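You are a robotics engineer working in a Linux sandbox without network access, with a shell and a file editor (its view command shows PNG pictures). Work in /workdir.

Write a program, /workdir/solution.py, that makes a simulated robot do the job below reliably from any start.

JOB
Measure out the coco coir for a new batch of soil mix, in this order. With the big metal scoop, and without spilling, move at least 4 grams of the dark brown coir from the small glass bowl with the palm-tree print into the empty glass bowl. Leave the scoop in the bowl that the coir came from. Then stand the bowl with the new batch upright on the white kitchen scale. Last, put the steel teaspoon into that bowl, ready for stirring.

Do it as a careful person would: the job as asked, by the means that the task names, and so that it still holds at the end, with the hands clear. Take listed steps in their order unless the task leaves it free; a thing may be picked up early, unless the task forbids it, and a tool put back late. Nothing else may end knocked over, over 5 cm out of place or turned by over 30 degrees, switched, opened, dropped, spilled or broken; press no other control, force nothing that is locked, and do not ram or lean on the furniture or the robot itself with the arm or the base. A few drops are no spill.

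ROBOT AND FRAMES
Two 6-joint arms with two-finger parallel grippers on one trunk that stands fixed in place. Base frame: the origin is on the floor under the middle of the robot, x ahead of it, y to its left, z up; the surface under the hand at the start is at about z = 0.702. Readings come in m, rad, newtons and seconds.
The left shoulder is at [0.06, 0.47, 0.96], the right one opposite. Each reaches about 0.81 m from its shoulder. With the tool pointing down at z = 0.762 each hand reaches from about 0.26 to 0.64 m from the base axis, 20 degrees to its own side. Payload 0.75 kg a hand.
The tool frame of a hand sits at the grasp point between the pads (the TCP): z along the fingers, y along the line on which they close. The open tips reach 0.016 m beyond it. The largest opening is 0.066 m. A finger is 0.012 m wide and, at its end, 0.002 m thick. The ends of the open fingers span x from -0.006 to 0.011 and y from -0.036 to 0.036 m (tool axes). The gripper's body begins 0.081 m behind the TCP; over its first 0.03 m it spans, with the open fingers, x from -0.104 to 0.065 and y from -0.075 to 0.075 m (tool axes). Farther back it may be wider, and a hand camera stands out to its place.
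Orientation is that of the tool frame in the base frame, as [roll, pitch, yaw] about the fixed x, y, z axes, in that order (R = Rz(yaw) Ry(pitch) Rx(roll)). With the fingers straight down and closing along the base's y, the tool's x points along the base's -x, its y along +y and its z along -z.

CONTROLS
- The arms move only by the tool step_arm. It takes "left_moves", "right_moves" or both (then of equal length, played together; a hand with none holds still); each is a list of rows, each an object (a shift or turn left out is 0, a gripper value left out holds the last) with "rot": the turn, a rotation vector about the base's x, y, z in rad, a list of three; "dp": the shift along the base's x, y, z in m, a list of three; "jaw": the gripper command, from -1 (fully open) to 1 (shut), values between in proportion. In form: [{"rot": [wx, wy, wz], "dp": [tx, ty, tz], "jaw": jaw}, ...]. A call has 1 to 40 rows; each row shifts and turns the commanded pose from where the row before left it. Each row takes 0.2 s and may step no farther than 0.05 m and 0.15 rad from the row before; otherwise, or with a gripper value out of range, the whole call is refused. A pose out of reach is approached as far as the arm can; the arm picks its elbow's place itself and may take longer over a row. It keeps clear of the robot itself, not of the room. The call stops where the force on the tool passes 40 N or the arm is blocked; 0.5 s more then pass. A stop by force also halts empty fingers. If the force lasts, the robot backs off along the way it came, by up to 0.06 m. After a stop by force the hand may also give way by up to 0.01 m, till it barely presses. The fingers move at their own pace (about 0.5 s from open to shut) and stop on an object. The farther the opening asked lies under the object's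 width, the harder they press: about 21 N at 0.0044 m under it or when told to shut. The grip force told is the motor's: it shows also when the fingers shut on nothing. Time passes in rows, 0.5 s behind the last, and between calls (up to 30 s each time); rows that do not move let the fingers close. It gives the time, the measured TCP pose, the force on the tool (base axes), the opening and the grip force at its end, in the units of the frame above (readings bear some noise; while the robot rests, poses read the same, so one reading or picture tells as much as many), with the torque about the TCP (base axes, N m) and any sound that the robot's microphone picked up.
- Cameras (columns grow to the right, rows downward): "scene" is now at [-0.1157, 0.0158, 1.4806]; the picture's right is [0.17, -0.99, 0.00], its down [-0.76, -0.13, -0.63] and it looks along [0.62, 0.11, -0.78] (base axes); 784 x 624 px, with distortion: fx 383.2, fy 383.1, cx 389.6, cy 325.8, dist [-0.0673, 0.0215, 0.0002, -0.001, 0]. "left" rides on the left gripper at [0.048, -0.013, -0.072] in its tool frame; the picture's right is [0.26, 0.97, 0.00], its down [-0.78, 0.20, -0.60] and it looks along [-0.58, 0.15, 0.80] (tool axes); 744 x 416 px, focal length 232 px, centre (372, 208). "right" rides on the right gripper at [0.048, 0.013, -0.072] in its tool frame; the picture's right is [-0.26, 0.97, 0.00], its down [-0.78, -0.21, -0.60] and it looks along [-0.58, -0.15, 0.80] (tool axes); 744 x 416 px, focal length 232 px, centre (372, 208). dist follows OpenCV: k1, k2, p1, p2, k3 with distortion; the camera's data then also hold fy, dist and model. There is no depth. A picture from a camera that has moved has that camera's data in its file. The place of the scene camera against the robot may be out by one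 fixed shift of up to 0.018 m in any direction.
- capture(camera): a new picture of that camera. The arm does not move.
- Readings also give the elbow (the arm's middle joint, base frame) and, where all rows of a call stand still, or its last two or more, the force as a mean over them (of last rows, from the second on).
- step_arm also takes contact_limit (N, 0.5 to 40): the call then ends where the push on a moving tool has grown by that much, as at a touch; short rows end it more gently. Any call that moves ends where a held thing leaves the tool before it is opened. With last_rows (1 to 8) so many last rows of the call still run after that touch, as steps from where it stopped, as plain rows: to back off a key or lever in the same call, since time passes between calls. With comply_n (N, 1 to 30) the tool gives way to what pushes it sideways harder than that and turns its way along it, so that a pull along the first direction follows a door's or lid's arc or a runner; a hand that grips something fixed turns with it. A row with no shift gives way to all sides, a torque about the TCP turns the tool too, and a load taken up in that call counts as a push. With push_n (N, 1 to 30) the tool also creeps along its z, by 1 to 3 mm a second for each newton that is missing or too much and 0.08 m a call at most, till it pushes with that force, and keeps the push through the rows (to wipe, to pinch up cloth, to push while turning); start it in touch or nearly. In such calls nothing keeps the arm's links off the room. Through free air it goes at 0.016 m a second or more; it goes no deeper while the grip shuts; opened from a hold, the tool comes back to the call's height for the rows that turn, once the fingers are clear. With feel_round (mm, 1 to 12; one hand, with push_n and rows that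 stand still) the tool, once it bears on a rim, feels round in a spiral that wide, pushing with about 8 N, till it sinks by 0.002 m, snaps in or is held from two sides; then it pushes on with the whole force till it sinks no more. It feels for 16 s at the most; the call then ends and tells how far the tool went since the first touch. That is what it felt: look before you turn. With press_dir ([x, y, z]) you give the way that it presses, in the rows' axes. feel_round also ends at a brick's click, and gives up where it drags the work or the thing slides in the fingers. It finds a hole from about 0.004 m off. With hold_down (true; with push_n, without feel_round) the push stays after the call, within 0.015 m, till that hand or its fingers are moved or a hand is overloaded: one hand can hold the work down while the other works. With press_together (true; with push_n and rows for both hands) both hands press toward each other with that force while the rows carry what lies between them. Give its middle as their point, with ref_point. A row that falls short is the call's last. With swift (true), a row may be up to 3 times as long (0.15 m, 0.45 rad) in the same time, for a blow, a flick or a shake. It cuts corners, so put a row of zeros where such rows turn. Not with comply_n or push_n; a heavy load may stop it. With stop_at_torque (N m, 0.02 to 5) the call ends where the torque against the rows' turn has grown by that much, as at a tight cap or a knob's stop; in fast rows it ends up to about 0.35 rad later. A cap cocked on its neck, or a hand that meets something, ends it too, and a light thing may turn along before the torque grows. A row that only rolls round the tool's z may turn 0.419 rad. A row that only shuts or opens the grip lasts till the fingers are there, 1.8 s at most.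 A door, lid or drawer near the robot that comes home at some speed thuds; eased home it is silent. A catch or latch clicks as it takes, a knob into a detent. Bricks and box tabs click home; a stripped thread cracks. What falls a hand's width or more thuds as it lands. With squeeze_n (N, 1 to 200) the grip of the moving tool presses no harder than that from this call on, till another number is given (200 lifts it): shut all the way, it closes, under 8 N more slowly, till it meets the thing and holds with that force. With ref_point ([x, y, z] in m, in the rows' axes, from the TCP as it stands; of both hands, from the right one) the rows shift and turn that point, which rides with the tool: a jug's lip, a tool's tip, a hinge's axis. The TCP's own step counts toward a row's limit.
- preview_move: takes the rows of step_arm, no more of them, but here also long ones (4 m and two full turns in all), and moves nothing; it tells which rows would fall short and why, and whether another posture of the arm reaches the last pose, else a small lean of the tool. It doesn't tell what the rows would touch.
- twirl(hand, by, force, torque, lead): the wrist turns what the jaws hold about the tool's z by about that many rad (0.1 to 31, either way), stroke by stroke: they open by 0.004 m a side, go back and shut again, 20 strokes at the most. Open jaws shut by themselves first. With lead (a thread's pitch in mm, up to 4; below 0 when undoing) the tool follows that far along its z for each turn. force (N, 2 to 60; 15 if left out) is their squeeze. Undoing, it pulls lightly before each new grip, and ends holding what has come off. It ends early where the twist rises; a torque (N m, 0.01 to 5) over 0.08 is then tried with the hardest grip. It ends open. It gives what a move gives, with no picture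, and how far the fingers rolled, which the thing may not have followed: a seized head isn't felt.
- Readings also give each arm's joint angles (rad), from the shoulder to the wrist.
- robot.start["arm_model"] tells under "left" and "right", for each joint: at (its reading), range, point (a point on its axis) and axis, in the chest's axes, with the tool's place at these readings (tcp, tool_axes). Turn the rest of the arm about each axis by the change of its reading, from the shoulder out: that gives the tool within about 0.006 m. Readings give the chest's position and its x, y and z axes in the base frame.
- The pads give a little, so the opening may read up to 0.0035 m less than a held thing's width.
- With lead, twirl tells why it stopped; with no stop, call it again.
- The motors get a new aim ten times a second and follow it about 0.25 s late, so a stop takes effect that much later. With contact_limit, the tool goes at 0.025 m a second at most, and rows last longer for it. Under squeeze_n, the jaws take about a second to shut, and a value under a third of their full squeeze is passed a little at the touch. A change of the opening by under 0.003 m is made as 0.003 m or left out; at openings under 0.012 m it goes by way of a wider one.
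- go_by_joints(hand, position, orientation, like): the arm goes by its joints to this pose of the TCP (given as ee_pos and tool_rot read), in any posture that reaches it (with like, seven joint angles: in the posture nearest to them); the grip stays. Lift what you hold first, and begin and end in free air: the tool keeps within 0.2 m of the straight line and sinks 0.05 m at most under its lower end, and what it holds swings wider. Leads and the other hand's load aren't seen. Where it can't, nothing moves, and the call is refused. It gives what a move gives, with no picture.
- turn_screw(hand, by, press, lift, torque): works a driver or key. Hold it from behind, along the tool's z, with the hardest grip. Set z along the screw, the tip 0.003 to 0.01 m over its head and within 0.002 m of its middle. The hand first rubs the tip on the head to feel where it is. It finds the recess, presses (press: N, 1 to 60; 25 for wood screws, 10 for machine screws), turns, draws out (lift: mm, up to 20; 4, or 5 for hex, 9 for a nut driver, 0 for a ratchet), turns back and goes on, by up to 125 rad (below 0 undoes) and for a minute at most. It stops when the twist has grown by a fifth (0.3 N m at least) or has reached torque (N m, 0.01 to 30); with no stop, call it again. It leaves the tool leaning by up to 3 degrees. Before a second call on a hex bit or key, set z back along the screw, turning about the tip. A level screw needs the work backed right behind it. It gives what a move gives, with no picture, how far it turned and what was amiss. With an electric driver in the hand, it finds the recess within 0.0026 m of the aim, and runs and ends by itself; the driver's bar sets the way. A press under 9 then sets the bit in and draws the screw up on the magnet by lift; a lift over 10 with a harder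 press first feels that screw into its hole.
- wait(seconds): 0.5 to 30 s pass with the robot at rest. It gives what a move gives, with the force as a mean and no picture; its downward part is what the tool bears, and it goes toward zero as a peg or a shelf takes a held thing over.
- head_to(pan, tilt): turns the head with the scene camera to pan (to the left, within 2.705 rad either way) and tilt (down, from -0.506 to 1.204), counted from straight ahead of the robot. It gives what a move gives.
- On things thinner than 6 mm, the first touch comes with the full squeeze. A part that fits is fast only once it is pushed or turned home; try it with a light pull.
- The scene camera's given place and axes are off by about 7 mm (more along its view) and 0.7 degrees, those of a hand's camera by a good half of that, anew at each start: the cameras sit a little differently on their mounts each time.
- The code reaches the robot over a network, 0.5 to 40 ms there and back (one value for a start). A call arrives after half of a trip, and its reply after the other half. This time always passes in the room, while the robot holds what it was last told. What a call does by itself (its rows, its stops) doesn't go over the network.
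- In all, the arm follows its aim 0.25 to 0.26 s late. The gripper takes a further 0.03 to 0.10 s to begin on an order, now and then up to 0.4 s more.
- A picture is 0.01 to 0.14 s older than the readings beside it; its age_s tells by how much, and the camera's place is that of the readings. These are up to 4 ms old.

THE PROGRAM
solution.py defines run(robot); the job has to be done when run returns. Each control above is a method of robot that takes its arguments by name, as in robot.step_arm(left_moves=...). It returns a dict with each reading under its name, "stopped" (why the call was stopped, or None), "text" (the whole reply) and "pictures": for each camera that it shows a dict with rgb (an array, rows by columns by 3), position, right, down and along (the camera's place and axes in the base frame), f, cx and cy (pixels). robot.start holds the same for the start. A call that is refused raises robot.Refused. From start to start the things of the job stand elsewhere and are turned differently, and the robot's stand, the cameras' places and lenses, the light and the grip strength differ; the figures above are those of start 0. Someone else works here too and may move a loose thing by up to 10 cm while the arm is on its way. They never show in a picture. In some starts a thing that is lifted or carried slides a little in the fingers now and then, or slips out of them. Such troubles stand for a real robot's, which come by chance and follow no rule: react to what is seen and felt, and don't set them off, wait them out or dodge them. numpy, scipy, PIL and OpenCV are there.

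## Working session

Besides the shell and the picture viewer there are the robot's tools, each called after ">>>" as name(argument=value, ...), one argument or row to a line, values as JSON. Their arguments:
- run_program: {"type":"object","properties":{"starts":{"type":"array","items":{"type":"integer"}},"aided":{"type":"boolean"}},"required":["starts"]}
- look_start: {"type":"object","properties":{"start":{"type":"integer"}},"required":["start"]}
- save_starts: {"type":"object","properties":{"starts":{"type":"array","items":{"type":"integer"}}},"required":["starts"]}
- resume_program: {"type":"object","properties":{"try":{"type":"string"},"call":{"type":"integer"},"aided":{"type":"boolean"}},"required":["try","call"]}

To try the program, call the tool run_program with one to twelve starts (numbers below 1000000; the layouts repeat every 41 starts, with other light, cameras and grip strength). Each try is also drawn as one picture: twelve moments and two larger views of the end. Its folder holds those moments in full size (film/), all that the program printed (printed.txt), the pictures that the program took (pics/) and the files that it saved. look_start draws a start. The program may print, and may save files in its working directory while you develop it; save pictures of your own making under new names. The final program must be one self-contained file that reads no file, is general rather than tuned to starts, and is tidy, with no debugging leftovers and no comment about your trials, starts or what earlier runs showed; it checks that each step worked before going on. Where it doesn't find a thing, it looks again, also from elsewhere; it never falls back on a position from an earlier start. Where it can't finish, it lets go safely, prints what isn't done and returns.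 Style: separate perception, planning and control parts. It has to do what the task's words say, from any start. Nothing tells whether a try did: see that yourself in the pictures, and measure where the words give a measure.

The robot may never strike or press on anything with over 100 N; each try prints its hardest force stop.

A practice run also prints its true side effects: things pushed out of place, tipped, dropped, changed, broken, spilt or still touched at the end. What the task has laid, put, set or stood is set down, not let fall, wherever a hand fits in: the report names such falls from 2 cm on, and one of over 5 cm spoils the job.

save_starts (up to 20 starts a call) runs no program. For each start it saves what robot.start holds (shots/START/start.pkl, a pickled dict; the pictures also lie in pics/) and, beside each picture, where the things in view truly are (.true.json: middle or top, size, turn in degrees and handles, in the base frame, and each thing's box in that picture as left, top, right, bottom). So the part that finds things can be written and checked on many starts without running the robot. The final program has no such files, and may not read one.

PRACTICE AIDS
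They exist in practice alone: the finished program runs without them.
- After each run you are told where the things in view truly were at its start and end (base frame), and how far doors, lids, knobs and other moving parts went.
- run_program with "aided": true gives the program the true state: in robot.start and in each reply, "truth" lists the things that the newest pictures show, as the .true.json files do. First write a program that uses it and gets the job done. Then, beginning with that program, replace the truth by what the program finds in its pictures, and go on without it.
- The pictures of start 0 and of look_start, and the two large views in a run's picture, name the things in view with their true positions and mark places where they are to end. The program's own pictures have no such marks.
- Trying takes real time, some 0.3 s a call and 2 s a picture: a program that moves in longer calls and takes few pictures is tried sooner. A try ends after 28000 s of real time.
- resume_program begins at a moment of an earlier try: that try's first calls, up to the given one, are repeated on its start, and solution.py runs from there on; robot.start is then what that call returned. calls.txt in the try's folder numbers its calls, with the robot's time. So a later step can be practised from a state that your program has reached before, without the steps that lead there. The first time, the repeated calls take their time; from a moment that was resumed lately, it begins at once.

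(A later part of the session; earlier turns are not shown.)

```bash
cd /workdir; cat src/30_calibration.py src/40_perception.py
```

```text
# =============================================================================
# Perception: calibration
# =============================================================================

SURVEY_POSTURES = np.array([
    [-0.1, 0.1, 1.9, 0.5, 1.1, -1.8],
    [0.3, -0.5, 2.6, 0.9, 0.7, -0.7],
    [0.4, 0.5, 1.2, -0.2, 1.9, -0.2],
    [0.7, 0.7, 1.1, 0.7, 1.4, 0.2],
    [1.1, 0.7, 1.0, -0.6, 1.4, 1.2],
    [0.9, 0.7, 1.0, 0.0, 1.0, -1.5],
    [1.4, 0.1, 1.8, -0.7, 1.6, -1.5],
    [0.9, 0.0, 1.6, 0.0, 1.7, 0.6],
])


def find_features(view):
    """Rays and descriptors of features: in the picture itself, and in its plan of the table."""
    sift = cv2.SIFT_create(1200, contrastThreshold=0.015)
    grey = cv2.createCLAHE(2.0, (6, 6)).apply(cv2.cvtColor(view.rgb, cv2.COLOR_RGB2GRAY))
    free = view.free.astype(np.uint8)
    grid = Grid(0.14, 0.8, -0.6, 0.55, 0.0013)
    plan = view.sample(grey, grid.points(TABLE))
    plan_free = cv2.erode(view.sample(free, grid.points(TABLE)), np.ones((9, 9)))
    sets = []
    for image, mask in ((grey, free), (plan, plan_free)):
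        keys, descriptors = sift.detectAndCompute(image, mask)
        if len(keys) < 3:
            sets.append(None)
            continue
        pixels = np.array([key.pt for key in keys]) - 0.25
        if image is plan:
            pixels = view.project(np.c_[grid.place(pixels[:, ::-1]), np.full(len(keys), TABLE)])
        sets.append((view.rays(pixels), np.sqrt(descriptors / descriptors.sum(1, keepdims=True))))
    return sets


def match_features(views):
    """Pairs of rays that show the same point: the two views' numbers, then the two rays."""
    features = [find_features(view) for view in views]
    matches = []
    for i in range(len(views)):
        for j in range(i):
            for first, second in zip(features[i], features[j]):
                if first is None or second is None:
                    continue
                likeness = first[1] @ second[1].T
                rows, best = np.arange(len(likeness)), likeness.argmax(1)
                top, mutual = likeness[rows, best], likeness.argmax(0)[best] == rows
                likeness[rows, best] = -1
                good = mutual & (1 - top < 0.6 * (1 - likeness.max(1)))
                if good.sum() >= 5:
                    matches.append((np.full(good.sum(), i), np.full(good.sum(), j),
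                                    first[0][good], second[0][best[good]]))
    if not matches:
        raise Trouble("the cameras show nothing to calibrate the arms by")
    return [np.concatenate(column) for column in zip(*matches)]


def calibrate(rig, views):
    """Find the joints' offsets and the cameras' true places, so that all views agree.

    Matched rays have to meet, and most of them on the table. Returns, for each camera,
    the number of matches that agree in the end.
    """
    i, j, ray_i, ray_j = match_features(views)
    arm_spread = [0.03, 0.015, 0.015, 0.06, 0.03, 0.06] + [0.002] * 3 + [0.005] * 3 + [0.004] * 3
    spread = np.array([0.015] * 3 + [0.012] * 3 + arm_spread * 2)

    def misfit(x):
        rig.scene_error = x[:6]
        for side, part in zip(SIDES, x[6:].reshape(2, -1)):
            arm = rig.arms[side]
            arm.offsets, arm.base_error, arm.mount_error = part[:6], part[6:9], part[9:]
        for view in views:
            rig.place_camera(view)
        p, R = np.array([v.pose.p for v in views]), np.array([v.pose.R for v in views])
        a, b = np.einsum("nij,nj->ni", R[i], ray_i), np.einsum("nij,nj->ni", R[j], ray_j)
        base = p[j] - p[i]
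        normal_a, normal_b = np.cross(base, a), np.cross(base, b)
        skew = (normal_a * b).sum(1) / np.sqrt((normal_a**2 + normal_b**2).sum(1))
        reach_a = (TABLE - p[i, 2:]) / np.minimum(a[:, 2:], -0.05)
        reach_b = (TABLE - p[j, 2:]) / np.minimum(b[:, 2:], -0.05)
        apart = (a * reach_a - b * reach_b - base)[:, :2] / np.hypot(reach_a, reach_b)
        return np.c_[skew, apart] * 232

    x = np.zeros(len(spread))
    for scale in (40, 30, 20, 12, 8, 5, 3, 2, 1.5, 1, 1, 0.7, 0.5, 0.5, 0.5):
        r = misfit(x)
        slope = np.stack([(misfit(x + 1e-5 * e) - r).ravel() / 1e-5 for e in np.eye(len(x))], 1)
        meeting = 1 / (1 + (r[:, 0] / scale)**2)**2
        on_table = 0.3 / (1 + (r[:, 1]**2 + r[:, 2]**2) / (1.5 * scale)**2)**2
        weight = np.c_[meeting, on_table, on_table].ravel() * 0.3 / scale**2
        x = x - np.linalg.solve((slope.T * weight) @ slope + np.diag(spread**-2),
                                slope.T @ (weight * r.ravel()) + x / spread**2)
    agree = np.linalg.norm(misfit(x), axis=1) < 1.5
    names = np.array([view.name for view in views])
    return {name: int((agree & ((names[i] == name) | (names[j] == name))).sum()) for name in SIDES + ("scene",)}



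# =============================================================================
# Perception: finding things by their outlines
# =============================================================================

WORK_AREA = np.array([0.12, 0.8, -0.62, 0.56])
COIR_GRAMS_PER_M2 = 2200
CELL, LEVEL, DIRECTIONS = 0.002, 0.008, 16
SOFT_EDGE = {"grey": 0.05, "dark": 0.06}


@lru_cache(maxsize=18)
def channel(view, name):
    """One quality of each pixel, as a log ratio, so that exposure and colour cast only add a constant."""
    red, green, blue = cv2.split(np.log(cv2.GaussianBlur(view.rgb.astype(np.float32), (0, 0), 0.6) + 12))
    return {"grey": blue - red, "dark": -(red + green) / 2, "green": green - red}[name]


def slopes(image):
    return np.dstack([cv2.Sobel(image, cv2.CV_32F, *axis, scale=0.125) for axis in ((1, 0), (0, 1))])


@lru_cache(maxsize=34)
def channel_slopes(view, name):
    """A channel's slopes in the unmasked part of the picture, in thousandths."""
    return (1000 * slopes(channel(view, name)) * (cv2.erode(view.free, np.ones((3, 3))) > 0)[..., None]).astype(np.int16)


class EdgeStack:
    """How well the views agree on edges in level planes over a part of the table, for each direction."""

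    def __init__(self, shape, views, grid):
        self.shape, self.views, self.grid, self.planes = shape, views, grid, {}

    def plane(self, level):
        if level not in self.planes:
            points = self.grid.points(TABLE + level * LEVEL)
            total, count = np.zeros((DIRECTIONS,) + points.shape[:2], np.float32), 0.7
            for view in self.views:
                seen = cv2.erode(view.shows(points).astype(np.float32), np.ones((3, 3)))
                seen *= np.minimum(0.45 / np.linalg.norm(points - view.pose.p, axis=-1), 1).astype(np.float32)
                slope = slopes(cv2.GaussianBlur(view.sample(channel(view, self.shape.CUE), points), (0, 0), 0.7))
                size = np.linalg.norm(slope, axis=-1) + 1e-6
                way, strength = slope / size[..., None], seen * size / (size + SOFT_EDGE[self.shape.CUE])
                for k, (x, y, _) in enumerate(heading(np.arange(DIRECTIONS) * 2 * np.pi / DIRECTIONS).tolist()):
                    match = way[..., 1] * x + way[..., 0] * y
                    match = (match if self.shape.CUE == "dark" else np.maximum(match, 0))**2
                    total[k] += cv2.dilate(strength * match * match, np.ones((3, 3)))
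                count = count + seen
            total -= total.mean(0)
            total *= 120 / count
            self.planes[level] = total.round(out=total).astype(np.int8)
        return self.planes[level]

    def best(self, stance):
        """A map of how well the outline fits, for a thing that stands like this over each cell."""
        points, tangents, inward = outline_from(self.shape, stance, stance.p + UP)
        across = np.cross(UP, tangents)
        across *= np.sign((across * inward).sum(1, keepdims=True))
        direction = np.round(bearing(across) / (2 * np.pi) * DIRECTIONS).astype(int) % DIRECTIONS
        steps = np.round(np.c_[points[:, :2] / CELL, (points[:, 2] - TABLE) / LEVEL]).astype(int)
        rim = int(self.shape.REACH / CELL)
        rows, columns = np.array(self.grid.x.shape) - 2 * rim
        fit = np.zeros((rows, columns), np.int16)
        for (i, j, level), k in zip(steps[::2], direction[::2]):
            fit += self.plane(level)[k, rim + i:rim + i + rows, rim + j:rim + j + columns]
        return cv2.GaussianBlur(fit.astype(np.float32), (3, 3), 0.3), rim


def outline_from(shape, pose, eye):
    points, tangents, inward = shape.outline(pose.inv().apply(eye))
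    return pose.apply(points), tangents @ pose.R.T, inward @ pose.R.T


def candidates(shape, views, area, stances, count):
    """The poses within the area at which the thing's outline fits best."""
    margin = shape.REACH * np.array([-1, 1, -1, 1])
    stack = EdgeStack(shape, views, Grid(*(area + margin), CELL))
    best = which = None
    for k in range(stances.shape[0]):
        fit, rim = stack.best(stances[k])
        if best is None:
            best, which = fit, np.zeros(fit.shape, int)
        which[fit > best] = k
        best = np.maximum(best, fit)
    peaks = np.argwhere(best == cv2.dilate(best, np.ones((11, 11))))
    peaks = peaks[np.argsort(-best[tuple(peaks.T)])[:count]]
    return [stances[which[i, j]].shifted([*stack.grid.place([i + rim, j + rim]), 0]) for i, j in peaks]


def edge_matches(shape, pose, view, reach):
    """For the outline's points in view: the points, and what is known of the nearest edge across each.

    That is: how many pixels a shift of the point moves it toward the edge, how many pixels off the edge lies,
    how clear it is, and how many pixels a metre spans there.
    """
    points, tangents, inward = outline_from(shape, pose, view.pose.p)
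    seen = view.shows(points)
    points, tangents, inward = points[seen], tangents[seen], inward[seen]
    if len(points) < 4:
        return None
    pixels = view.project(points)
    gain = np.stack([(view.project(points + 1e-4 * axis) - pixels) / 1e-4 for axis in np.eye(3)], -1)
    normal = unit(turned(gain, tangents)[:, ::-1] * [1, -1] + 1e-9)
    normal *= np.where((normal * turned(gain, inward)).sum(1, keepdims=True) < 0, -1, 1)
    pull = turned(back(gain), normal)
    zoom = np.linalg.norm(pull, axis=1)
    span = np.clip(reach * zoom, 1.5, 40)
    offsets = span[:, None] * np.linspace(-1.2, 1.2, 2 * int(min(3 * span.max(), 40)) + 1)
    line = (pixels[:, None] + offsets[..., None] * normal[:, None]).astype(np.float32)
    clarity = np.zeros(offsets.shape)
    for name, weight in shape.EDGES.items():
        slope = cv2.remap(channel_slopes(view, name), line[..., 0], line[..., 1], cv2.INTER_LINEAR) / 1000
        size, rise = np.linalg.norm(slope, axis=-1) + 1e-6, (slope * normal[:, None]).sum(-1)
        rise = np.maximum(rise, 0) if name == shape.CUE else np.abs(rise)
        crest = rise >= ndimage.maximum_filter1d(rise, 3, axis=1, mode="constant", cval=np.inf)
        clarity = np.maximum(clarity, weight * crest * (rise / size)**6 * size / (size + SOFT_EDGE[name]))
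    rows, best = np.arange(len(points)), (clarity * np.exp(-0.5 * (offsets / span[:, None])**2)).argmax(1)
    return points, pull, offsets[rows, best], clarity[rows, best], zoom


def refine(shape, start, views, spread, pivot=None, reach=0.008):
    """Fit the outline to the edges in all views. Returns the pose and the evidence for it.

    The spread tells how far the pose may change: along, across and up, then in roll, pitch and yaw about the pivot.
    Each camera may be a little off its place as well, by its own slack.
    """
    frame = Pose(start.p if pivot is None else pivot, rot_z(bearing(start.R[:, 0])))
    spread = np.r_[spread, np.concatenate([view.slack for view in views])]
    x = np.zeros(len(spread))
    for reach in np.r_[np.geomspace(reach, 0.002, 6), 0.002, 0.0015]:
        pose = frame.nudged(x[:6]) @ frame.inv() @ start
        normal, pull_sum, evidence = np.diag(spread**-2.0), -x / spread**2, []
        for k, view in enumerate(views):
            own = slice(6 + 3 * k, 9 + 3 * k)
            matches = edge_matches(shape, pose.shifted(x[own]), view, reach)
            if matches is None:
                continue
            points, pull, offset, clarity, zoom = matches
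            noise = 0.6 + 0.0006 * zoom
            weight = 0.25 * clarity / noise**2 / (1 + (offset / np.maximum(0.5 * reach * zoom, noise))**2)
            slope = np.zeros((len(points), len(x)))
            slope[:, :6] = np.c_[pull @ frame.R, np.cross(points - frame.p, pull) @ frame.R]
            slope[:, own] = pull
            normal += (slope.T * weight) @ slope
            pull_sum += slope.T @ (weight * offset)
            evidence.append(clarity * np.exp(-0.5 * (offset / noise)**2))
        x += np.linalg.solve(normal, pull_sum)
    return frame.nudged(x[:6]) @ frame.inv() @ start, np.concatenate(evidence + [[]])


def resting(shape, height, yaws, pitches=(0,), rolls=(0,)):
    """Poses over the origin, turned by these angles (degrees), with the lowest point at that height over the table."""
    yaw, pitch, roll = (np.radians(angle) for angle in combinations(yaws, pitches, rolls))
    poses = Pose(R=rot_z(yaw) @ rot_y(pitch) @ rot_x(roll))
    return poses.shifted((TABLE + height - poses.apply(shape.hull)[..., 2].min(-1))[:, None] * UP)


# How each thing may lie on the table, and how far a fit may move and turn it from there.
ON_TABLE = {SCOOP: resting(SCOOP, 0, range(0, 360, 4), rolls=(-25, 0, 25)), SPOON: resting(SPOON, 0, range(0, 360, 3)),
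            SCALE: resting(SCALE, 0, range(0, 180, 2)), COIR_BOWL: resting(COIR_BOWL, 0, [0]),
            BATCH_BOWL: resting(BATCH_BOWL, 0, [0])}
UPRIGHT = [0.02, 0.02, 0.0005, 0.002, 0.002, 1e-6]
SPREAD = {SCOOP: [0.02, 0.02, 0.001, 0.4, 0.02, 0.2], SPOON: [0.02, 0.02, 0.0005, 0.02, 0.005, 0.2],
          SCALE: [0.02, 0.02, 0.0005, 0.002, 0.002, 0.1], COIR_BOWL: UPRIGHT, BATCH_BOWL: UPRIGHT}
# How a utensil may lean in a bowl: what shows of it, its stances, and how far from the bowl's middle.
LEANING = {SCOOP: (SCOOP, resting(SCOOP, 0.008, range(0, 360, 6), (26, 34, 42), (-25, 0, 25)), 0.09),
           SPOON: (SPOON_HANDLE, resting(SPOON, 0.008, range(0, 360, 5), (24, 32, 40)), 0.04)}
LOOSE = [0.015, 0.015, 0.006, 0.4, 0.15, 0.2]
# The share of an outline that chance edges may cover, and the least share that counts as the thing.
CHANCE = {SCOOP: (0.17, 0.26), SPOON: (0.15, 0.25), SPOON_HANDLE: (0.2, 0.3), SCALE: (0.2, 0.3),
          COIR_BOWL: (0.1, 0.18), BATCH_BOWL: (0.1, 0.2)}


def square(middle, half):
    return np.repeat(middle[:2], 2) + half * np.array([-1, 1, -1, 1])


def share_of(points, views, name, level):
    """The share of the points that have more than that level of a quality, over all views that show them."""
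    passed = [view.sample(channel(view, name), points)[view.shows(points)] > level for view in views]
    return np.concatenate(passed + [[0]]).mean()


def likeness(shape, pose, views):
    """From 0 to 1, how well the colours suit the thing: palms on the bowls, steel or white for the rest."""
    if isinstance(shape, Bowl):
        wall = np.concatenate([ring(shape.radius * 0.95, shape.height * level, 60) for level in (0.62, 0.7, 0.78)])
        return min(share_of(pose.apply(wall), views, "green", 0.05) / 0.08, 1)
    return min(share_of(pose.apply(shape.FACE), views, "grey", -0.45) / 0.6, 1)


def facing_scale(pose, views):
    """The scale's pose, turned round if its display and key show at the far end."""
    marks = np.zeros(2)
    for k, sign in enumerate((-1, 1)):
        end = pose.apply(np.column_stack(combinations(sign * np.linspace(0.075, 0.095, 4), np.linspace(-0.06, 0.06, 25),
                                                      SCALE.PAN[2:])))
        for view in views:
            darkness = view.sample(channel(view, "dark"), end)[view.shows(end)]
            marks[k] += np.abs(darkness - np.median(darkness)).sum() if len(darkness) > 50 else 0
    return pose if marks[0] >= marks[1] else pose @ Pose(R=rot_z(np.pi))


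def best_fit(shape, starts, views, spread, trust, pivot=None):
    """The best fit from these starts, or None if none is the thing; trust tells how likely a pose is (0 to 1)."""
    chance, least = CHANCE[shape]

    def fit(start):
        pose, evidence = refine(shape, start, views, spread, pivot)
        worth = (evidence * trust(pose) - chance).sum()
        return worth, worth / max(len(evidence), 1) + chance, pose

    fits = sorted(map(fit, starts), key=lambda result: -result[0])
    if isinstance(shape, (Scoop, Spoon)) and pivot is None:
        fits += [fit(fits[0][2] @ Pose([along, 0, 0])) for along in (-0.024, -0.012, 0.012, 0.024)]
    worth, share, pose = max(fits, key=lambda result: result[0])
    return pose if worth > 4 and share > least else None


def vacant(shape, pose, poses):
    """Whether a thing's middle lies beside the bowls and the scale, as it must unless it is being weighed."""
    others = {COIR_BOWL, BATCH_BOWL, SCALE} & set(poses) - {shape}
    if shape is SCALE or shape is BATCH_BOWL and pose.p[2] > TABLE + SCALE.PAN[2] / 2:
        others -= {BATCH_BOWL, SCALE}
    return not any(other.covers(poses[other].inv().apply(pose.apply(shape.MIDDLE))) for other in others)


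def find(shape, poses, views):
    """Where the views show a thing on the table, apart from the things with known poses; or None."""
    starts = candidates(shape, views, WORK_AREA, ON_TABLE[shape], 8)
    pose = best_fit(shape, starts, views, SPREAD[shape], lambda fit: likeness(shape, fit, views) * vacant(shape, fit, poses))
    return facing_scale(pose, views) if shape is SCALE and pose else pose


def holds_tip(bowl, place, shape, pose):
    """Whether a utensil's working end lies down in a bowl."""
    tip = place.inv().apply(pose.apply(shape.TIP))
    return np.hypot(*tip[:2]) < 0.9 * bowl.radius and tip[2] < 0.6 * bowl.height


def leaning_in(bowl, place, shape, guess, views):
    """Where the views show a utensil that leans in a bowl, or None."""
    look, stances, reach = LEANING[shape]
    starts = candidates(look, views, square(place.p, reach), stances.shifted(UP * (place.p[2] - TABLE)), 6) + [guess]
    return best_fit(look, starts, views, LOOSE, partial(holds_tip, bowl, place, shape))


def locate(shape, poses, views):
    """Where the views show a thing at rest near its last known pose, or None."""
    guess, stances = poses[shape], ON_TABLE[shape]
    raised = guess.apply(shape.MIDDLE)[2] > stances[0].apply(shape.MIDDLE)[2] + 0.01
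    if raised and shape in LEANING:
        for bowl in (BATCH_BOWL, COIR_BOWL):
            if np.linalg.norm((guess.apply(shape.TIP) - poses[bowl].p)[:2]) < bowl.radius + 0.02:
                pose = leaning_in(bowl, poses[bowl], shape, guess, views)
                if pose:
                    return pose
    starts = candidates(shape, views, square(guess.p, 0.13), stances, 6) + ([] if raised else [guess])
    if raised and shape is BATCH_BOWL:
        starts += candidates(shape, views, square(poses[SCALE].p, 0.08), stances.shifted(UP * SCALE.PAN[2]), 3)
        starts.append(Pose([*guess.p[:2], TABLE + SCALE.PAN[2]]))
    pose = best_fit(shape, starts, views, SPREAD[shape],
                    lambda fit: vacant(shape, fit, poses) * (isinstance(shape, Bowl) or likeness(shape, fit, views)))
    if pose is None:
        return None
    turn = bearing(guess.R[:, 0]) - bearing(pose.R[:, 0])
    if shape is SCALE:
        return pose @ Pose(R=rot_z(np.pi * np.round(turn / np.pi)))
    return pose @ Pose(R=rot_z(turn)) if isinstance(shape, Bowl) else pose


def in_hand(shape, guess, grip, views):
    """The pose of a held thing, which may have turned about the grip's middle or slid in the fingers; or None."""
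    if shape is SCOOP:
        axes, angles = guess.R, combinations([0, -15, 15], [0, -12, 12, 24], [0])
    else:
        axes, angles = grip.R, combinations([0, -6, 6], [0, -8, 8], [0])
    pivot = Pose(grip.p, axes)
    starts = pivot @ Pose(R=rot_exp(np.radians(np.column_stack(angles)))) @ pivot.inv() @ guess
    return best_fit(shape, [starts[k] for k in range(starts.shape[0])], views, [0.006, 0.004, 0.004, 0.15, 0.15, 0.06],
                    lambda fit: 1.0, grip.p)


def coir_grams(place, view):
    """The least weight of the dark crumbs on the batch bowl's floor, by the area that they cover."""
    grid = Grid(-0.06, 0.06, -0.06, 0.06, 0.0005)
    floor = place.apply(grid.points(0.009))
    seen = view.shows(floor) & (np.hypot(grid.x, grid.y) < 0.06)
    if seen.mean() < 0.6:
        raise Trouble("the batch bowl's floor is hidden")
    green = np.log(view.sample(cv2.GaussianBlur(view.rgb[..., 1].astype(np.float32), (0, 0), 0.8), floor) + 4)
    dark = ndimage.binary_opening(seen & (green < np.percentile(green[seen], 75) - 0.5), np.ones((5, 5)))
    return dark.sum() * grid.cell**2 * COIR_GRAMS_PER_M2


class Clutter:
    """The room that other things take up: what no view sees through to the bare table, and leaves."""

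    GRID, HEIGHTS = Grid(0.2, 0.84, -0.62, 0.48, 0.01), np.arange(0.015, 0.32, 0.01)

    def __init__(self, poses, views):
        points = np.stack([self.GRID.points(TABLE + height) for height in self.HEIGHTS], 2)
        taken, bare, green = np.zeros((3,) + points.shape[:-1])
        for view in views:
            known = sum(view.silhouette(pose.apply(np.r_[shape.hull, shape.outline(UP)[0]])) for shape, pose in poses.items())
            seen, wood = view.shows(points), view.sample(self.wood(view), points) > 0.5
            bare += seen & wood
            taken += seen & ~wood & (view.sample(known, points) < 0.5)
            green += seen & (view.sample(channel(view, "green"), points) > 0.2)
        standing = np.logical_and.accumulate((taken >= 2) & (taken >= 3 * bare), 2)
        leaves = (green >= 4) & (green > 0.6 * taken) & (bare == 0)
        solid = ndimage.binary_opening(standing | leaves, np.ones((2, 2, 1)))
        # Glass stands higher than what it holds.
        solid |= solid[..., 2:3] & (self.HEIGHTS < 0.08)
        self.clearance = ndimage.distance_transform_edt(~solid) * self.GRID.cell if solid.any() else np.ones(solid.shape)

    @staticmethod
    def wood(view):
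        red, green, blue = cv2.split(np.log(cv2.GaussianBlur(view.rgb.astype(np.float32), (0, 0), 1.0) + 2))
        rough = cv2.GaussianBlur(np.abs(red - cv2.GaussianBlur(red, (0, 0), 3)), (0, 0), 1.5)
        brown = (np.abs(red - green - 0.375) < 0.275) & (green - blue > 0.18) & (red > np.log(40))
        return (brown & (rough < 0.05)).astype(np.float32)

    def distance(self, points):
        cells = (points - [*self.GRID.origin, TABLE + self.HEIGHTS[0]]) / self.GRID.cell
        index = np.clip(np.round(cells), 0, np.array(self.clearance.shape) - 1).astype(int)
        beyond = np.linalg.norm(cells - index, axis=-1) * self.GRID.cell
        return np.hypot(self.clearance[tuple(np.moveaxis(index, -1, 0))], beyond) - 0.007
```

```bash
cd /workdir; cat src/50_planning.py
```

```text
# =============================================================================
# Planning
# =============================================================================

HEADINGS = np.radians(np.arange(-180, 180, 15))
TURNS = Pose(R=rot_z(HEADINGS))
HOVER = 0.05
MARGIN = 0.045
GAPE = 0.036
# The scoop, tip up, with its load over the middle of a bowl.
POISED = Pose(UP * (BATCH_BOWL.height + 0.06), rot_y(np.radians(-10))) @ Pose(-SCOOP.LOAD)


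class World:
    """Where things stand, as last seen."""

    def __init__(self):
        self.poses = {}
        self.clutter = Clutter({}, [])
        self.failed_grips = []

    def distance(self, points, ignore=()):
        """How far the points lie from the robot's base plate and from the things."""
        nearest = box_distance(points, *PLATE) - 0.008
        for shape, pose in self.poses.items():
            if shape not in ignore:
                nearest = np.minimum(nearest, shape.distance(pose.inv().apply(points)))
        return nearest

    def scoop_over_bowls(self):
        """Whether the scoop's load is in or over one of the bowls, or between them."""
        line = np.linspace(self.poses[COIR_BOWL].p, self.poses[BATCH_BOWL].p, 5)
        return np.linalg.norm((line - self.poses[SCOOP].apply(SCOOP.LOAD))[:, :2], axis=1).min() < 0.07


def hold_across(point, lean, roll, flip):
    """Tool poses on a handle that lies along x: straight down, but leaning toward x and rolled about it."""
    return Pose(point, rot_x(roll) @ rot_y(np.pi - lean) @ rot_z(np.where(flip, 0, np.pi)))


def lowered(bowl, poses, points, gap):
    """The poses, in the bowl's frame, moved up or down till the points lie that gap over the glass."""
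    return poses.shifted(bowl.lift(poses.apply(points), gap)[..., None] * UP)


def kept_over(poses, points, height):
    """The poses, raised where the points would lie under that height."""
    return poses.shifted(np.maximum(height - poses.apply(points)[..., 2].min(-1), 0)[..., None] * UP)


def digging(course, near_gap):
    """Poses of the scoop in the coir bowl, for its pitches (degrees) and its tip's places from the middle."""
    pitch, place = np.transpose(course)
    R = rot_y(np.radians(pitch))
    poses = Pose(place[:, None] * [1, 0, 0] - turned(R, SCOOP.TIP), R)
    poses = lowered(COIR_BOWL, poses, SCOOP.hull, np.where(SCOOP.hull[:, 0] > 0.09, 0.002, near_gap))
    return kept_over(poses, SCOOP.handle_balls[:, :3], BATCH_BOWL.height + 0.026)


def pouring(aside, twist):
    """Poses of the scoop over the batch bowl's floor from level to past upright, tipping aside and twisting."""
    overturn = np.radians(98) + 0.15 * np.abs(aside)
    last = Pose(R=rot_z(twist) @ rot_exp(overturn[:, None] * heading(aside + np.pi / 2)))
    R = Pose().toward(last[:, None], np.arange(1, 9) / 8).R
    poses = lowered(BATCH_BOWL, Pose(-turned(R, SCOOP.LOAD), R), SCOOP.hull, 0.012)
    poses = kept_over(poses, SCOOP.hull, 0.04)
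    return Pose.courses(POISED, *(poses[:, k] for k in range(8)))


def carrying(start, end, height, pivot):
    """Seven poses that lift a thing, take it across and set it down; it turns about its pivot on the way."""
    first, last = ((pose @ Pose(pivot)) for pose in (start, end))
    top = np.maximum(first.p[..., 2], last.p[..., 2]) + height
    first, last = (pose.shifted((top - pose.p[..., 2])[..., None] * UP) for pose in (first, last))
    across = [first.toward(last, share) @ Pose(-pivot) for share in np.linspace(0, 1, 5)]
    return Pose.courses(start, *across, end)


def ferry_stops(poses):
    """Poses of the scoop, about level, with its load over the line between the bowls; and how awkward each is."""
    first, last = (poses[bowl].p + POISED.apply(SCOOP.LOAD) for bowl in (COIR_BOWL, BATCH_BOWL))
    share, rise, pitch, roll, yaw = combinations(np.linspace(0, 1, 5), [0.0, 0.035], np.radians([-10, 0]),
                                                 np.radians([-14, 0, 14]), HEADINGS)
    stops = Pose(first + np.outer(share, last - first) + np.outer(rise, UP), rot_z(yaw) @ rot_y(pitch) @ rot_x(roll))
    return stops @ Pose(-SCOOP.LOAD), 0.3 * (pitch == 0) + 2 * np.abs(roll) + 2 * rise


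def dipping(pose):
    """The scoop's poses from poised over the coir bowl to one in it, with its load over the bowl all the while."""
    load = Pose(SCOOP.LOAD)
    turning = (POISED @ load).toward((pose @ load).shifted(UP * 0.05), np.linspace(0, 1, 5))
    return Pose.chain(turning @ load.inv(), pose.shifted(UP * 0.025))


def gape_for(askew):
    """How wide the fingers open for a thing that lies askew between them."""
    return GAPE if abs(bearing(askew.R[:, 0])) < 0.5 else 1.5 * GAPE


def closing_in(shape, tools, gape=GAPE):
    """Courses of the open hand toward holds: from hovering to as near as the table lets the fingertips come."""
    way = unit(-tools.R[..., 2] + (10 * UP if shape is SPOON else 0))
    lack = TABLE + 0.002 - tools.apply(HAND.tips(gape))[..., 2].min(-1)
    short = np.maximum(lack, 0) / np.maximum(way[..., 2], 0.3)
    return Pose.courses(*(tools.shifted(way * (short + more)[..., None]) for more in (HOVER, HOVER / 2, 0)))


def carried(shape, hold):
    """The balls of a held thing in the tool's frame."""
    return placed(hold.inv(), shape.balls)


def scoop_holds():
    """Holds on the scoop, how awkward each is, and how far askew the fingers may close.

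    On the handle's neck, with the fingertips against the pan, it can't droop. A pinch of the pan's wall only serves to move it.
    """
    lean, roll, flip = combinations(np.radians([0, 10, 20, 30, 40]), np.radians([-15, 0, 15, 30]), [False, True])
    neck = hold_across(np.zeros(3), lean, roll, flip)
    neck = neck.shifted(np.outer(neck.apply(HAND.tips(0.0))[..., 0].max(-1) + 0.001, [-1, 0, 0]))
    x, side, tilt, inward, turn = combinations([0.03, 0.06], [-1, 1], np.radians([-20, 0, 20]),
                                               np.radians([-5, 10, 25]), [False, True])
    wall = hold_across(np.c_[x, side * 0.036, 0.014 + 0 * x], tilt, -side * inward, turn)
    awkward = np.r_[0.5 * np.abs(roll - 0.1), 0.3 + np.abs(tilt) + 1.5 * np.abs(inward - 0.17)]
    return Pose.chain(neck, wall), awkward, np.zeros(1)


def spoon_holds():
    """The same for the teaspoon, with the tips of the shut fingers just over the table."""
    x, lean, roll, flip = combinations([-0.035, -0.008, 0.012], np.radians([-52, -44, -36, -27, -15, 0, 15, 27, 36, 44, 52]),
                                       np.radians([-10, -5, 0, 5, 10]), [False, True])
    holds = hold_across(np.c_[x, 0 * x, 0.005 + 0 * x], lean, roll, flip)
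    holds = holds @ Pose([0, 0, -0.012])
    holds = holds.shifted(np.outer(0.001 - holds.apply(HAND.tips(0.006))[..., 2].min(-1), UP))
    return holds, 0.8 * lean**2 + 12 * roll**2 + 20 * np.abs(x + 0.008), np.radians(np.arange(-56, 57, 14))


def cheapest(cost, failure):
    """The index of the least cost."""
    if not np.isfinite(cost).any():
        raise NoWay(failure)
    return np.unravel_index(np.argmin(cost), cost.shape)


STROKE = digging([(65, -0.028), (58, -0.016), (50, -0.001), (43, 0.014), (37, 0.028), (32, 0.038), (27, 0.046),
                  (21, 0.051), (14, 0.052), (6, 0.05), (-3, 0.045), (-12, 0.037)], 0.005)
STROKE = Pose.chain(dipping(STROKE[0]), STROKE, POISED)
BEDDING = digging([(55, -0.008), (45, 0.012), (37, 0.028), (31, 0.039)], 0.003)
BEDDING = Pose.chain(dipping(BEDDING[0]), BEDDING, digging([(29, 0.04)], 0.0))
POUR_ASIDE, POUR_TWIST = combinations(np.radians([-20, 0, 20]), np.radians(np.arange(-120, 121, 30)))
POURS = pouring(POUR_ASIDE, POUR_TWIST)
HOLDS = {SCOOP: scoop_holds(), SPOON: spoon_holds()}


class Planner:
    """Finds moves for one arm that it can reach and that keep clear of everything."""

    def __init__(self, arm, other, world):
        self.arm, self.other, self.world = arm, other, world

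    def tightness(self, q, opening, load, ignore, margin=0.0):
        """For each posture: the least clearance of forearm, hand and load, and a cost for passing close."""
        elbow, wrist, tool = self.arm.kin.links(q)
        parts = [(HAND.fingers(opening), 0.006), (HAND.BODY, 0.03)] + ([] if load is None else [(load, 0.02)])
        riding = np.concatenate([part for part, _ in parts])
        fore = wrist[..., None, :] + np.linspace(0.15, 1, 6)[:, None] * (elbow - wrist)[..., None, :]
        middles = np.concatenate([tool.apply(riding[:, :3]), fore], -2)
        radii = np.r_[riding[:, 3], [0.04] * 6]
        room = np.concatenate([[room] * len(part) for part, room in parts] + [[0.03] * 6])
        clear = self.world.distance(middles, ignore) - radii
        if self.other not in ignore:
            clear = np.minimum(clear, ball_distance(middles, self.other.bulk()) - radii - 0.02)
        clear = np.minimum(clear, middles[..., 2] - radii - TABLE + np.where(room < 0.03, 0.004, 0))
        room = np.maximum(room, margin)
        cost = 30 * np.maximum(room - clear, 0).max(-1)
        cost += 60 * np.maximum(room + radii - self.world.clutter.distance(middles), 0).max(-1)
        return clear.min(-1), cost

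    def rate(self, tools, opening, load=None, ignore=(), margin=0.0):
        """A cost for each course of tool poses (the last axis); infinite where it can't be followed."""
        q = self.arm.inverse(tools)
        room, steps = self.arm.room(q).min(-1), np.abs(np.diff(q, axis=-2))
        able = (room > 0.04) & (steps.max((-1, -2), initial=0) < 1.2)
        cost = np.where(able, 8 * np.maximum(0.45 - room, 0)**2 + 0.05 * steps[..., [3, 5]].sum((-1, -2)), np.inf)
        places = np.argwhere(able)
        for k in range(0, len(places), 200):
            index = tuple(places[k:k + 200].T)
            clear, tight = self.tightness(q[index], opening, load, ignore, margin)
            cost[index] += np.where(clear.min(-1) > 0.6 * margin, tight.max(-1), np.inf)
        return cost

    def route(self, goal, load=None, ignore=()):
        """Joint angles by which the arm gets to the goal's: straight, or rising and drawing in on the way."""
        start, opening = self.arm.target(), self.arm.opening()

        def ways_out(q):
            tool = self.arm.forward(q)
            inward = unit((self.arm.kin.shoulder - tool.p) * [1, 1, 0])
            shifts = [UP * 0.06, UP * 0.14, UP * 0.14 + inward * 0.06, UP * 0.22 + inward * 0.1, -0.08 * tool.R[:, 2]]
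            steps = self.arm.inverse(tool.shifted(np.array(shifts)))
            return [[]] + [[step] for step in steps if self.arm.room(step) > 0 and np.abs(step - q).max() < 1.5]

        least = min(0.01, self.tightness(np.array([start, goal]), opening, load, ignore)[0].min() - 0.002)
        middle = (start + goal) / 2
        routes = [[start, *out, *via, *home, goal] for out in ways_out(start) for home in ways_out(goal)
                  for via in ([], [np.r_[middle[0], PARKED[1:3], middle[3:]]])]
        costs = []
        for route in routes:
            legs = np.abs(np.diff(route, axis=0)) @ [1, 1, 1, 0.3, 0.5, 0.3]
            dense = np.concatenate([np.linspace(a, b, int(leg / 0.06) + 2) for a, b, leg in zip(route, route[1:], legs)])
            clear, tight = self.tightness(dense, opening, load, ignore, MARGIN)
            costs.append(0.5 * legs.sum() + tight.sum() if clear.min() > least else np.inf)
            if len(costs) == 1 and tight.max() == 0:
                break
        return routes[cheapest(np.array(costs), f"the {self.arm.side} arm finds no free way")[0]][1:]

    def view(self, points, distance, toward=None, unlike=()):
        """The cost and pose of the best view of the points: clear of the fingers, along a direction, and a new one."""
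        point, camera = (points.min(0) + points.max(0)) / 2, self.arm.camera
        around, dip, roll, farther, nod = combinations(HEADINGS[::2], np.radians([40, 55, 70, 85]), HEADINGS[::2],
                                                       [0.0, 0.06, 0.14], [0.25, 0.45])
        aim = rot_z(around) @ rot_y(np.pi / 2 + dip) @ rot_z(roll)
        sight = aim[..., 2]
        R = aim @ rot_x(-0.07 * self.arm.kin.sign) @ rot_y(nod)
        tools = Pose(point - (distance + farther)[:, None] * sight - turned(R, camera.pose.p), R)
        cost = 1 - sight @ unit(-UP if toward is None else toward) + 4 * farther
        cost += 0.04 * np.abs(self.arm.inverse(tools) - self.arm.target()).sum(-1)
        cost += 2.5 * (1 - camera.shows(tools.inv().apply(points)).mean(-1))
        line = point - sight[:, None] * np.linspace(0.06, distance, 5)[:, None]
        cost += 20 * np.maximum(0.03 - ball_distance(line, self.other.bulk()).min(-1), 0)
        for eye in unlike:
            cost += 6 * np.maximum(sight @ unit(point - eye) - 0.8, 0)
        cost += 2 * self.rate(tools[:, None], FULL_OPENING, margin=MARGIN)
        return cost.min(), tools[cost.argmin()]

    def reaching(self, shape, poses, holds, gape=GAPE):
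        """The cost of closing in on the thing, or of drawing back from it, at these poses with these holds."""
        tools = poses @ holds
        courses = closing_in(shape, tools, gape)[..., ::2]
        short = np.linalg.norm(tools.p - courses[..., -1].p, axis=-1)
        cost = self.rate(courses, gape, ignore=(shape, self.other)) + np.where(short < 0.007, 80 * short, np.inf)
        for failed in self.world.failed_grips:
            alike = (tools.R * failed.R).sum((-1, -2)) > 2.9
            cost += 0.5 * (alike & (np.linalg.norm(tools.p - failed.p, axis=-1) < 0.02))
        return cost

    def picking(self, shape):
        """For each hold on a utensil: the turn that the closing fingers give it, and the cost of taking it so."""
        holds, awkward, skews = HOLDS[shape]
        pivots = holds.apply([0, 0, 0.012]) * [1, 0, 0]
        askew = Pose(pivots, rot_z(skews)[:, None]) @ Pose(-pivots)
        reach = np.array([self.reaching(shape, self.world.poses[shape] @ askew[k], holds, gape_for(askew[k, 0]))
                          + 2 * skew**2 for k, skew in enumerate(skews)])
        return askew[reach.argmin(0), np.arange(len(awkward))], reach.min(0) + awkward

    def free_places(self, shape):
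        """Poses near a utensil's present one in which it can lie on the table."""
        here = self.world.poses[shape]
        x, y, yaw = combinations(np.arange(-0.2, 0.13, 0.04), np.arange(-0.2, 0.21, 0.04), HEADINGS)
        places = Pose(np.c_[here.p[0] + x, here.p[1] + y, np.full(len(x), TABLE)], rot_z(yaw)) @ shape.LYING
        points = places.apply(shape.balls[::2, :3])
        free = (self.world.distance(points, (shape,)).min(-1) > 0.025) & (points[..., 0].min(-1) > PLATE[1, 0] + 0.03)
        free &= places.p[:, 1] < self.world.poses[SCALE].p[1]
        return places[free & (self.world.clutter.distance(points).min(-1) > 0.02)]

    def shifting(self, shape, places, worth):
        """The best way to move a utensil to one of the places: its cost, the hold, its turn and the way."""
        askew, reach = self.picking(shape)
        first = np.argsort(reach)[:8]
        holds, askew, reach = HOLDS[shape][0][first], askew[first], reach[first]
        leaving = self.reaching(shape, places, holds[:, None])
        best = np.argsort(worth + 0.3 * leaving.min(0))[:60]
        heights = np.array([0.012, 0.04] if shape is SCOOP else [0.012, 0.04, 0.1])
        ways = carrying((self.world.poses[shape] @ askew)[:, None, None], places[best][:, None], heights, shape.GRIP)
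        cost = np.stack([self.rate(ways[k] @ holds[k], 0.018, carried(shape, holds[k]), (shape, self.other))
                         for k in range(len(first))])
        cost = 0.3 * (cost + leaving[:, best, None]) + worth[best, None] + 3 * heights + reach[:, None, None]
        k, place, height = np.unravel_index(cost.argmin(), cost.shape)
        return cost.min(), holds[k], askew[k], ways[k, place, height]

    def wielding(self, ways, hold):
        """The cost of the scoop's ways in a bowl: hand and handle have to keep clear."""
        return self.rate(ways @ hold, 0.018, placed(hold.inv(), SCOOP.handle_balls), (SCOOP, self.other))

    def ferries(self, starts, ends, hold):
        """The cost of taking the level scoop from each start to each end, and a function that gives such a way."""
        stops, cost = ferry_stops(self.world.poses)
        cost += self.rate(stops[:, None] @ hold, 0.018, carried(SCOOP, hold), (SCOOP, self.other))
        poses, first = Pose.chain(starts, ends, stops[np.isfinite(cost)]), starts.shape[0]
        cost = np.r_[np.zeros(first + ends.shape[0]), cost[np.isfinite(cost)]]
        marks = np.c_[self.arm.inverse(poses @ hold) / 0.45, poses.apply(SCOOP.LOAD) / 0.06]
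        widest = cdist(marks, marks, "chebyshev")
        linked = widest < 1
        linked[:first] = widest[:first] < np.clip(1.3 * widest[:first, first:].min(1, keepdims=True), 1, 4)
        links = linked * (0.005 + cdist(marks, marks)) * (0.05 + 0.1 * (cost + cost[:, None]))
        total, before = dijkstra(links, indices=range(first), return_predecessors=True)

        def way(start, end):
            visited = [first + end]
            while visited[0] != start:
                visited.insert(0, before[start, visited[0]])
            return poses[visited]

        return total[:, first:first + ends.shape[0]], way

    def joining(self, ways, cost, hold):
        """The best of these ways of the scoop, from where it is now: the ferry to its start, and the way."""
        cheapest(cost, "the scoop can't be used as it is held")
        ways, cost = ways[np.isfinite(cost)], cost[np.isfinite(cost)]
        fares, ferry = self.ferries(self.world.poses[SCOOP][None], ways[:, 0], hold)
        best, = cheapest(cost + fares[0], "the scoop can't be brought there")
        return ferry(0, best), ways[best]

    def pours(self, hold):
        """The best pour into the batch bowl for each heading, beginning poised over it, and their costs."""
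        headings = self.world.poses[BATCH_BOWL] @ TURNS
        cost = self.wielding(headings[:, None, None] @ POURS[:, [0, 1, 2, 4, 6, 8]], hold) + 0.4 * np.abs(POUR_ASIDE)
        return headings[:, None] @ POURS[cost.argmin(1)], cost.min(1)

    def strokes(self, hold):
        """Strokes through the coir, and their costs with the pour that follows."""
        strokes = (self.world.poses[COIR_BOWL] @ TURNS)[:, None] @ STROKE
        cost = self.wielding(strokes, hold)
        able = np.isfinite(cost)
        if able.any():
            pours, pour_cost = self.pours(hold)
            best = np.argsort(pour_cost)[:10]
            cost[able] += (self.ferries(strokes[able, -1], pours[best, 0], hold)[0] + pour_cost[best]).min(1)
        return strokes, cost

    def scoop_use(self, holds):
        """What the later work costs with each hold on the scoop."""
        return np.array([self.strokes(holds[k])[1].min() if x < 0 else np.inf for k, x in enumerate(holds.p[:, 0])])

    def beddings(self, hold, next_hold=None):
        """Ways to lay the scoop into the coir bowl, and their costs: to be taken anew, or else with its handle out of the way."""
        ways = (self.world.poses[COIR_BOWL] @ TURNS)[:, None] @ BEDDING
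        cost = self.wielding(ways, hold) + self.reaching(SCOOP, ways[:, -1], hold)
        if next_hold:
            return ways, cost + 3 * np.minimum(self.strokes(next_hold)[1], 3)
        handle = ways[:, -1].apply([-0.09, 0, 0])
        for shape in (BATCH_BOWL, SPOON):
            cost += 6 * np.maximum(0.24 - np.linalg.norm((handle - self.world.poses[shape].p)[:, :2], axis=1), 0)
        return ways, cost

    def bowl_grip(self, bowl, goal):
        """A hold on the bowl's rim from which it can be stood at the goal."""
        around, lean, flip = combinations(HEADINGS, np.radians([-30, -15, 0, 15, 30]), [False, True])
        level = bowl.height - 0.014
        wall = np.array([0, np.interp(level, bowl.levels, bowl.radii) - bowl.WALL / 2, level])
        holds = Pose(R=rot_z(around)) @ hold_across(wall, lean, np.radians(-12), flip)
        standing = self.world.poses[bowl]
        cost = self.reaching(bowl, standing, holds) + np.abs(lean)
        best = np.argsort(cost)[:40]
        cost = cost[best] + [self.bowl_ways(bowl, standing, holds[k], goal)[1].min() for k in best]
        return holds[best[cheapest(cost, f"the {bowl.name} can't be reached")]]

    def bowl_ways(self, bowl, start, hold, goal):
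        """Ways to stand the held bowl upright at the goal, turned more or less, and their costs."""
        turns = np.radians(np.arange(-120, 121, 15))
        ends = Pose(goal, rot_z(bearing(start.R[:, 0]) + turns))
        rise = max(goal[2], TABLE + SCALE.PAN[2]) + 0.028 - max(goal[2], start.p[2])
        ways = carrying(start, ends, max(rise, 0.0), np.zeros(3))
        ignore = (bowl, SCALE, SPOON, self.other)
        cost = self.rate(ways @ hold, 0.004, ignore=ignore) + 0.3 * np.abs(turns)
        return ways, cost + self.reaching(bowl, ends, hold)

    def spoon_use(self, holds):
        """What laying the teaspoon into the batch bowl costs with each hold."""
        return self.spoon_ways(holds[:, None, None])[1].min(-1)

    def spoon_ways(self, hold):
        """Ways to lay the held teaspoon on the batch bowl's floor with its handle on the rim, and their costs."""
        R = rot_y(np.radians(38))
        leaning = lowered(BATCH_BOWL, Pose([0.02, 0, 0] - turned(R, SPOON.TIP), R), SPOON.hull, 0.003)
        ways = (self.world.poses[BATCH_BOWL] @ TURNS)[:, None] @ leaning.shifted(np.outer([0.09, 0.03, 0], UP))
        ignore = (SPOON, self.other)
        return ways, self.rate(ways @ hold, 0.02, ignore=ignore)


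def plan_pick(planners, shape, use_of):
    """How to pick up a utensil: the arm's side, a hold, the turn that the closing fingers give it, and a way.

    The way is None if the hold serves for the later work, whose cost use_of tells.
    Otherwise it lays the utensil where a better hold can be had.
    """
    holds, awkward, _ = HOLDS[shape]
    patience = 5.0 if shape is SCOOP and planners[0].world.scoop_over_bowls() else 1.2
    uses = np.array([use_of(planner, holds) + awkward for planner in planners])
    user = cheapest(uses, f"the {shape.name} can't be brought where it is needed")[0]
    options = []
    for planner, use in zip(planners, uses):
        askew, reach = planner.picking(shape)
        k = np.argmin(reach + use)
        options.append((reach[k] + use[k], planner.arm.side, holds[k], askew[k], None))
    if min(option[0] for option in options) > uses.min() + patience:
        places, later = planners[user].free_places(shape), np.argsort(uses[user])[:8]
        distance, angle = planners[user].world.poses[shape].gap(places)
        worth = (planners[user].reaching(shape, places[:, None], holds[later]) + uses[user, later]).min(-1)
        for planner in planners:
            if np.isfinite(worth).any() and np.isfinite(planner.picking(shape)[1]).any():
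                cost, *move = planner.shifting(shape, places, worth + 1.5 * distance + 0.1 * angle)
                options.append((cost + 0.5, planner.arm.side, *move))
    best, = cheapest(np.array([option[0] for option in options]), f"the {shape.name} can't be picked up where it lies")
    return options[best][1:]
```

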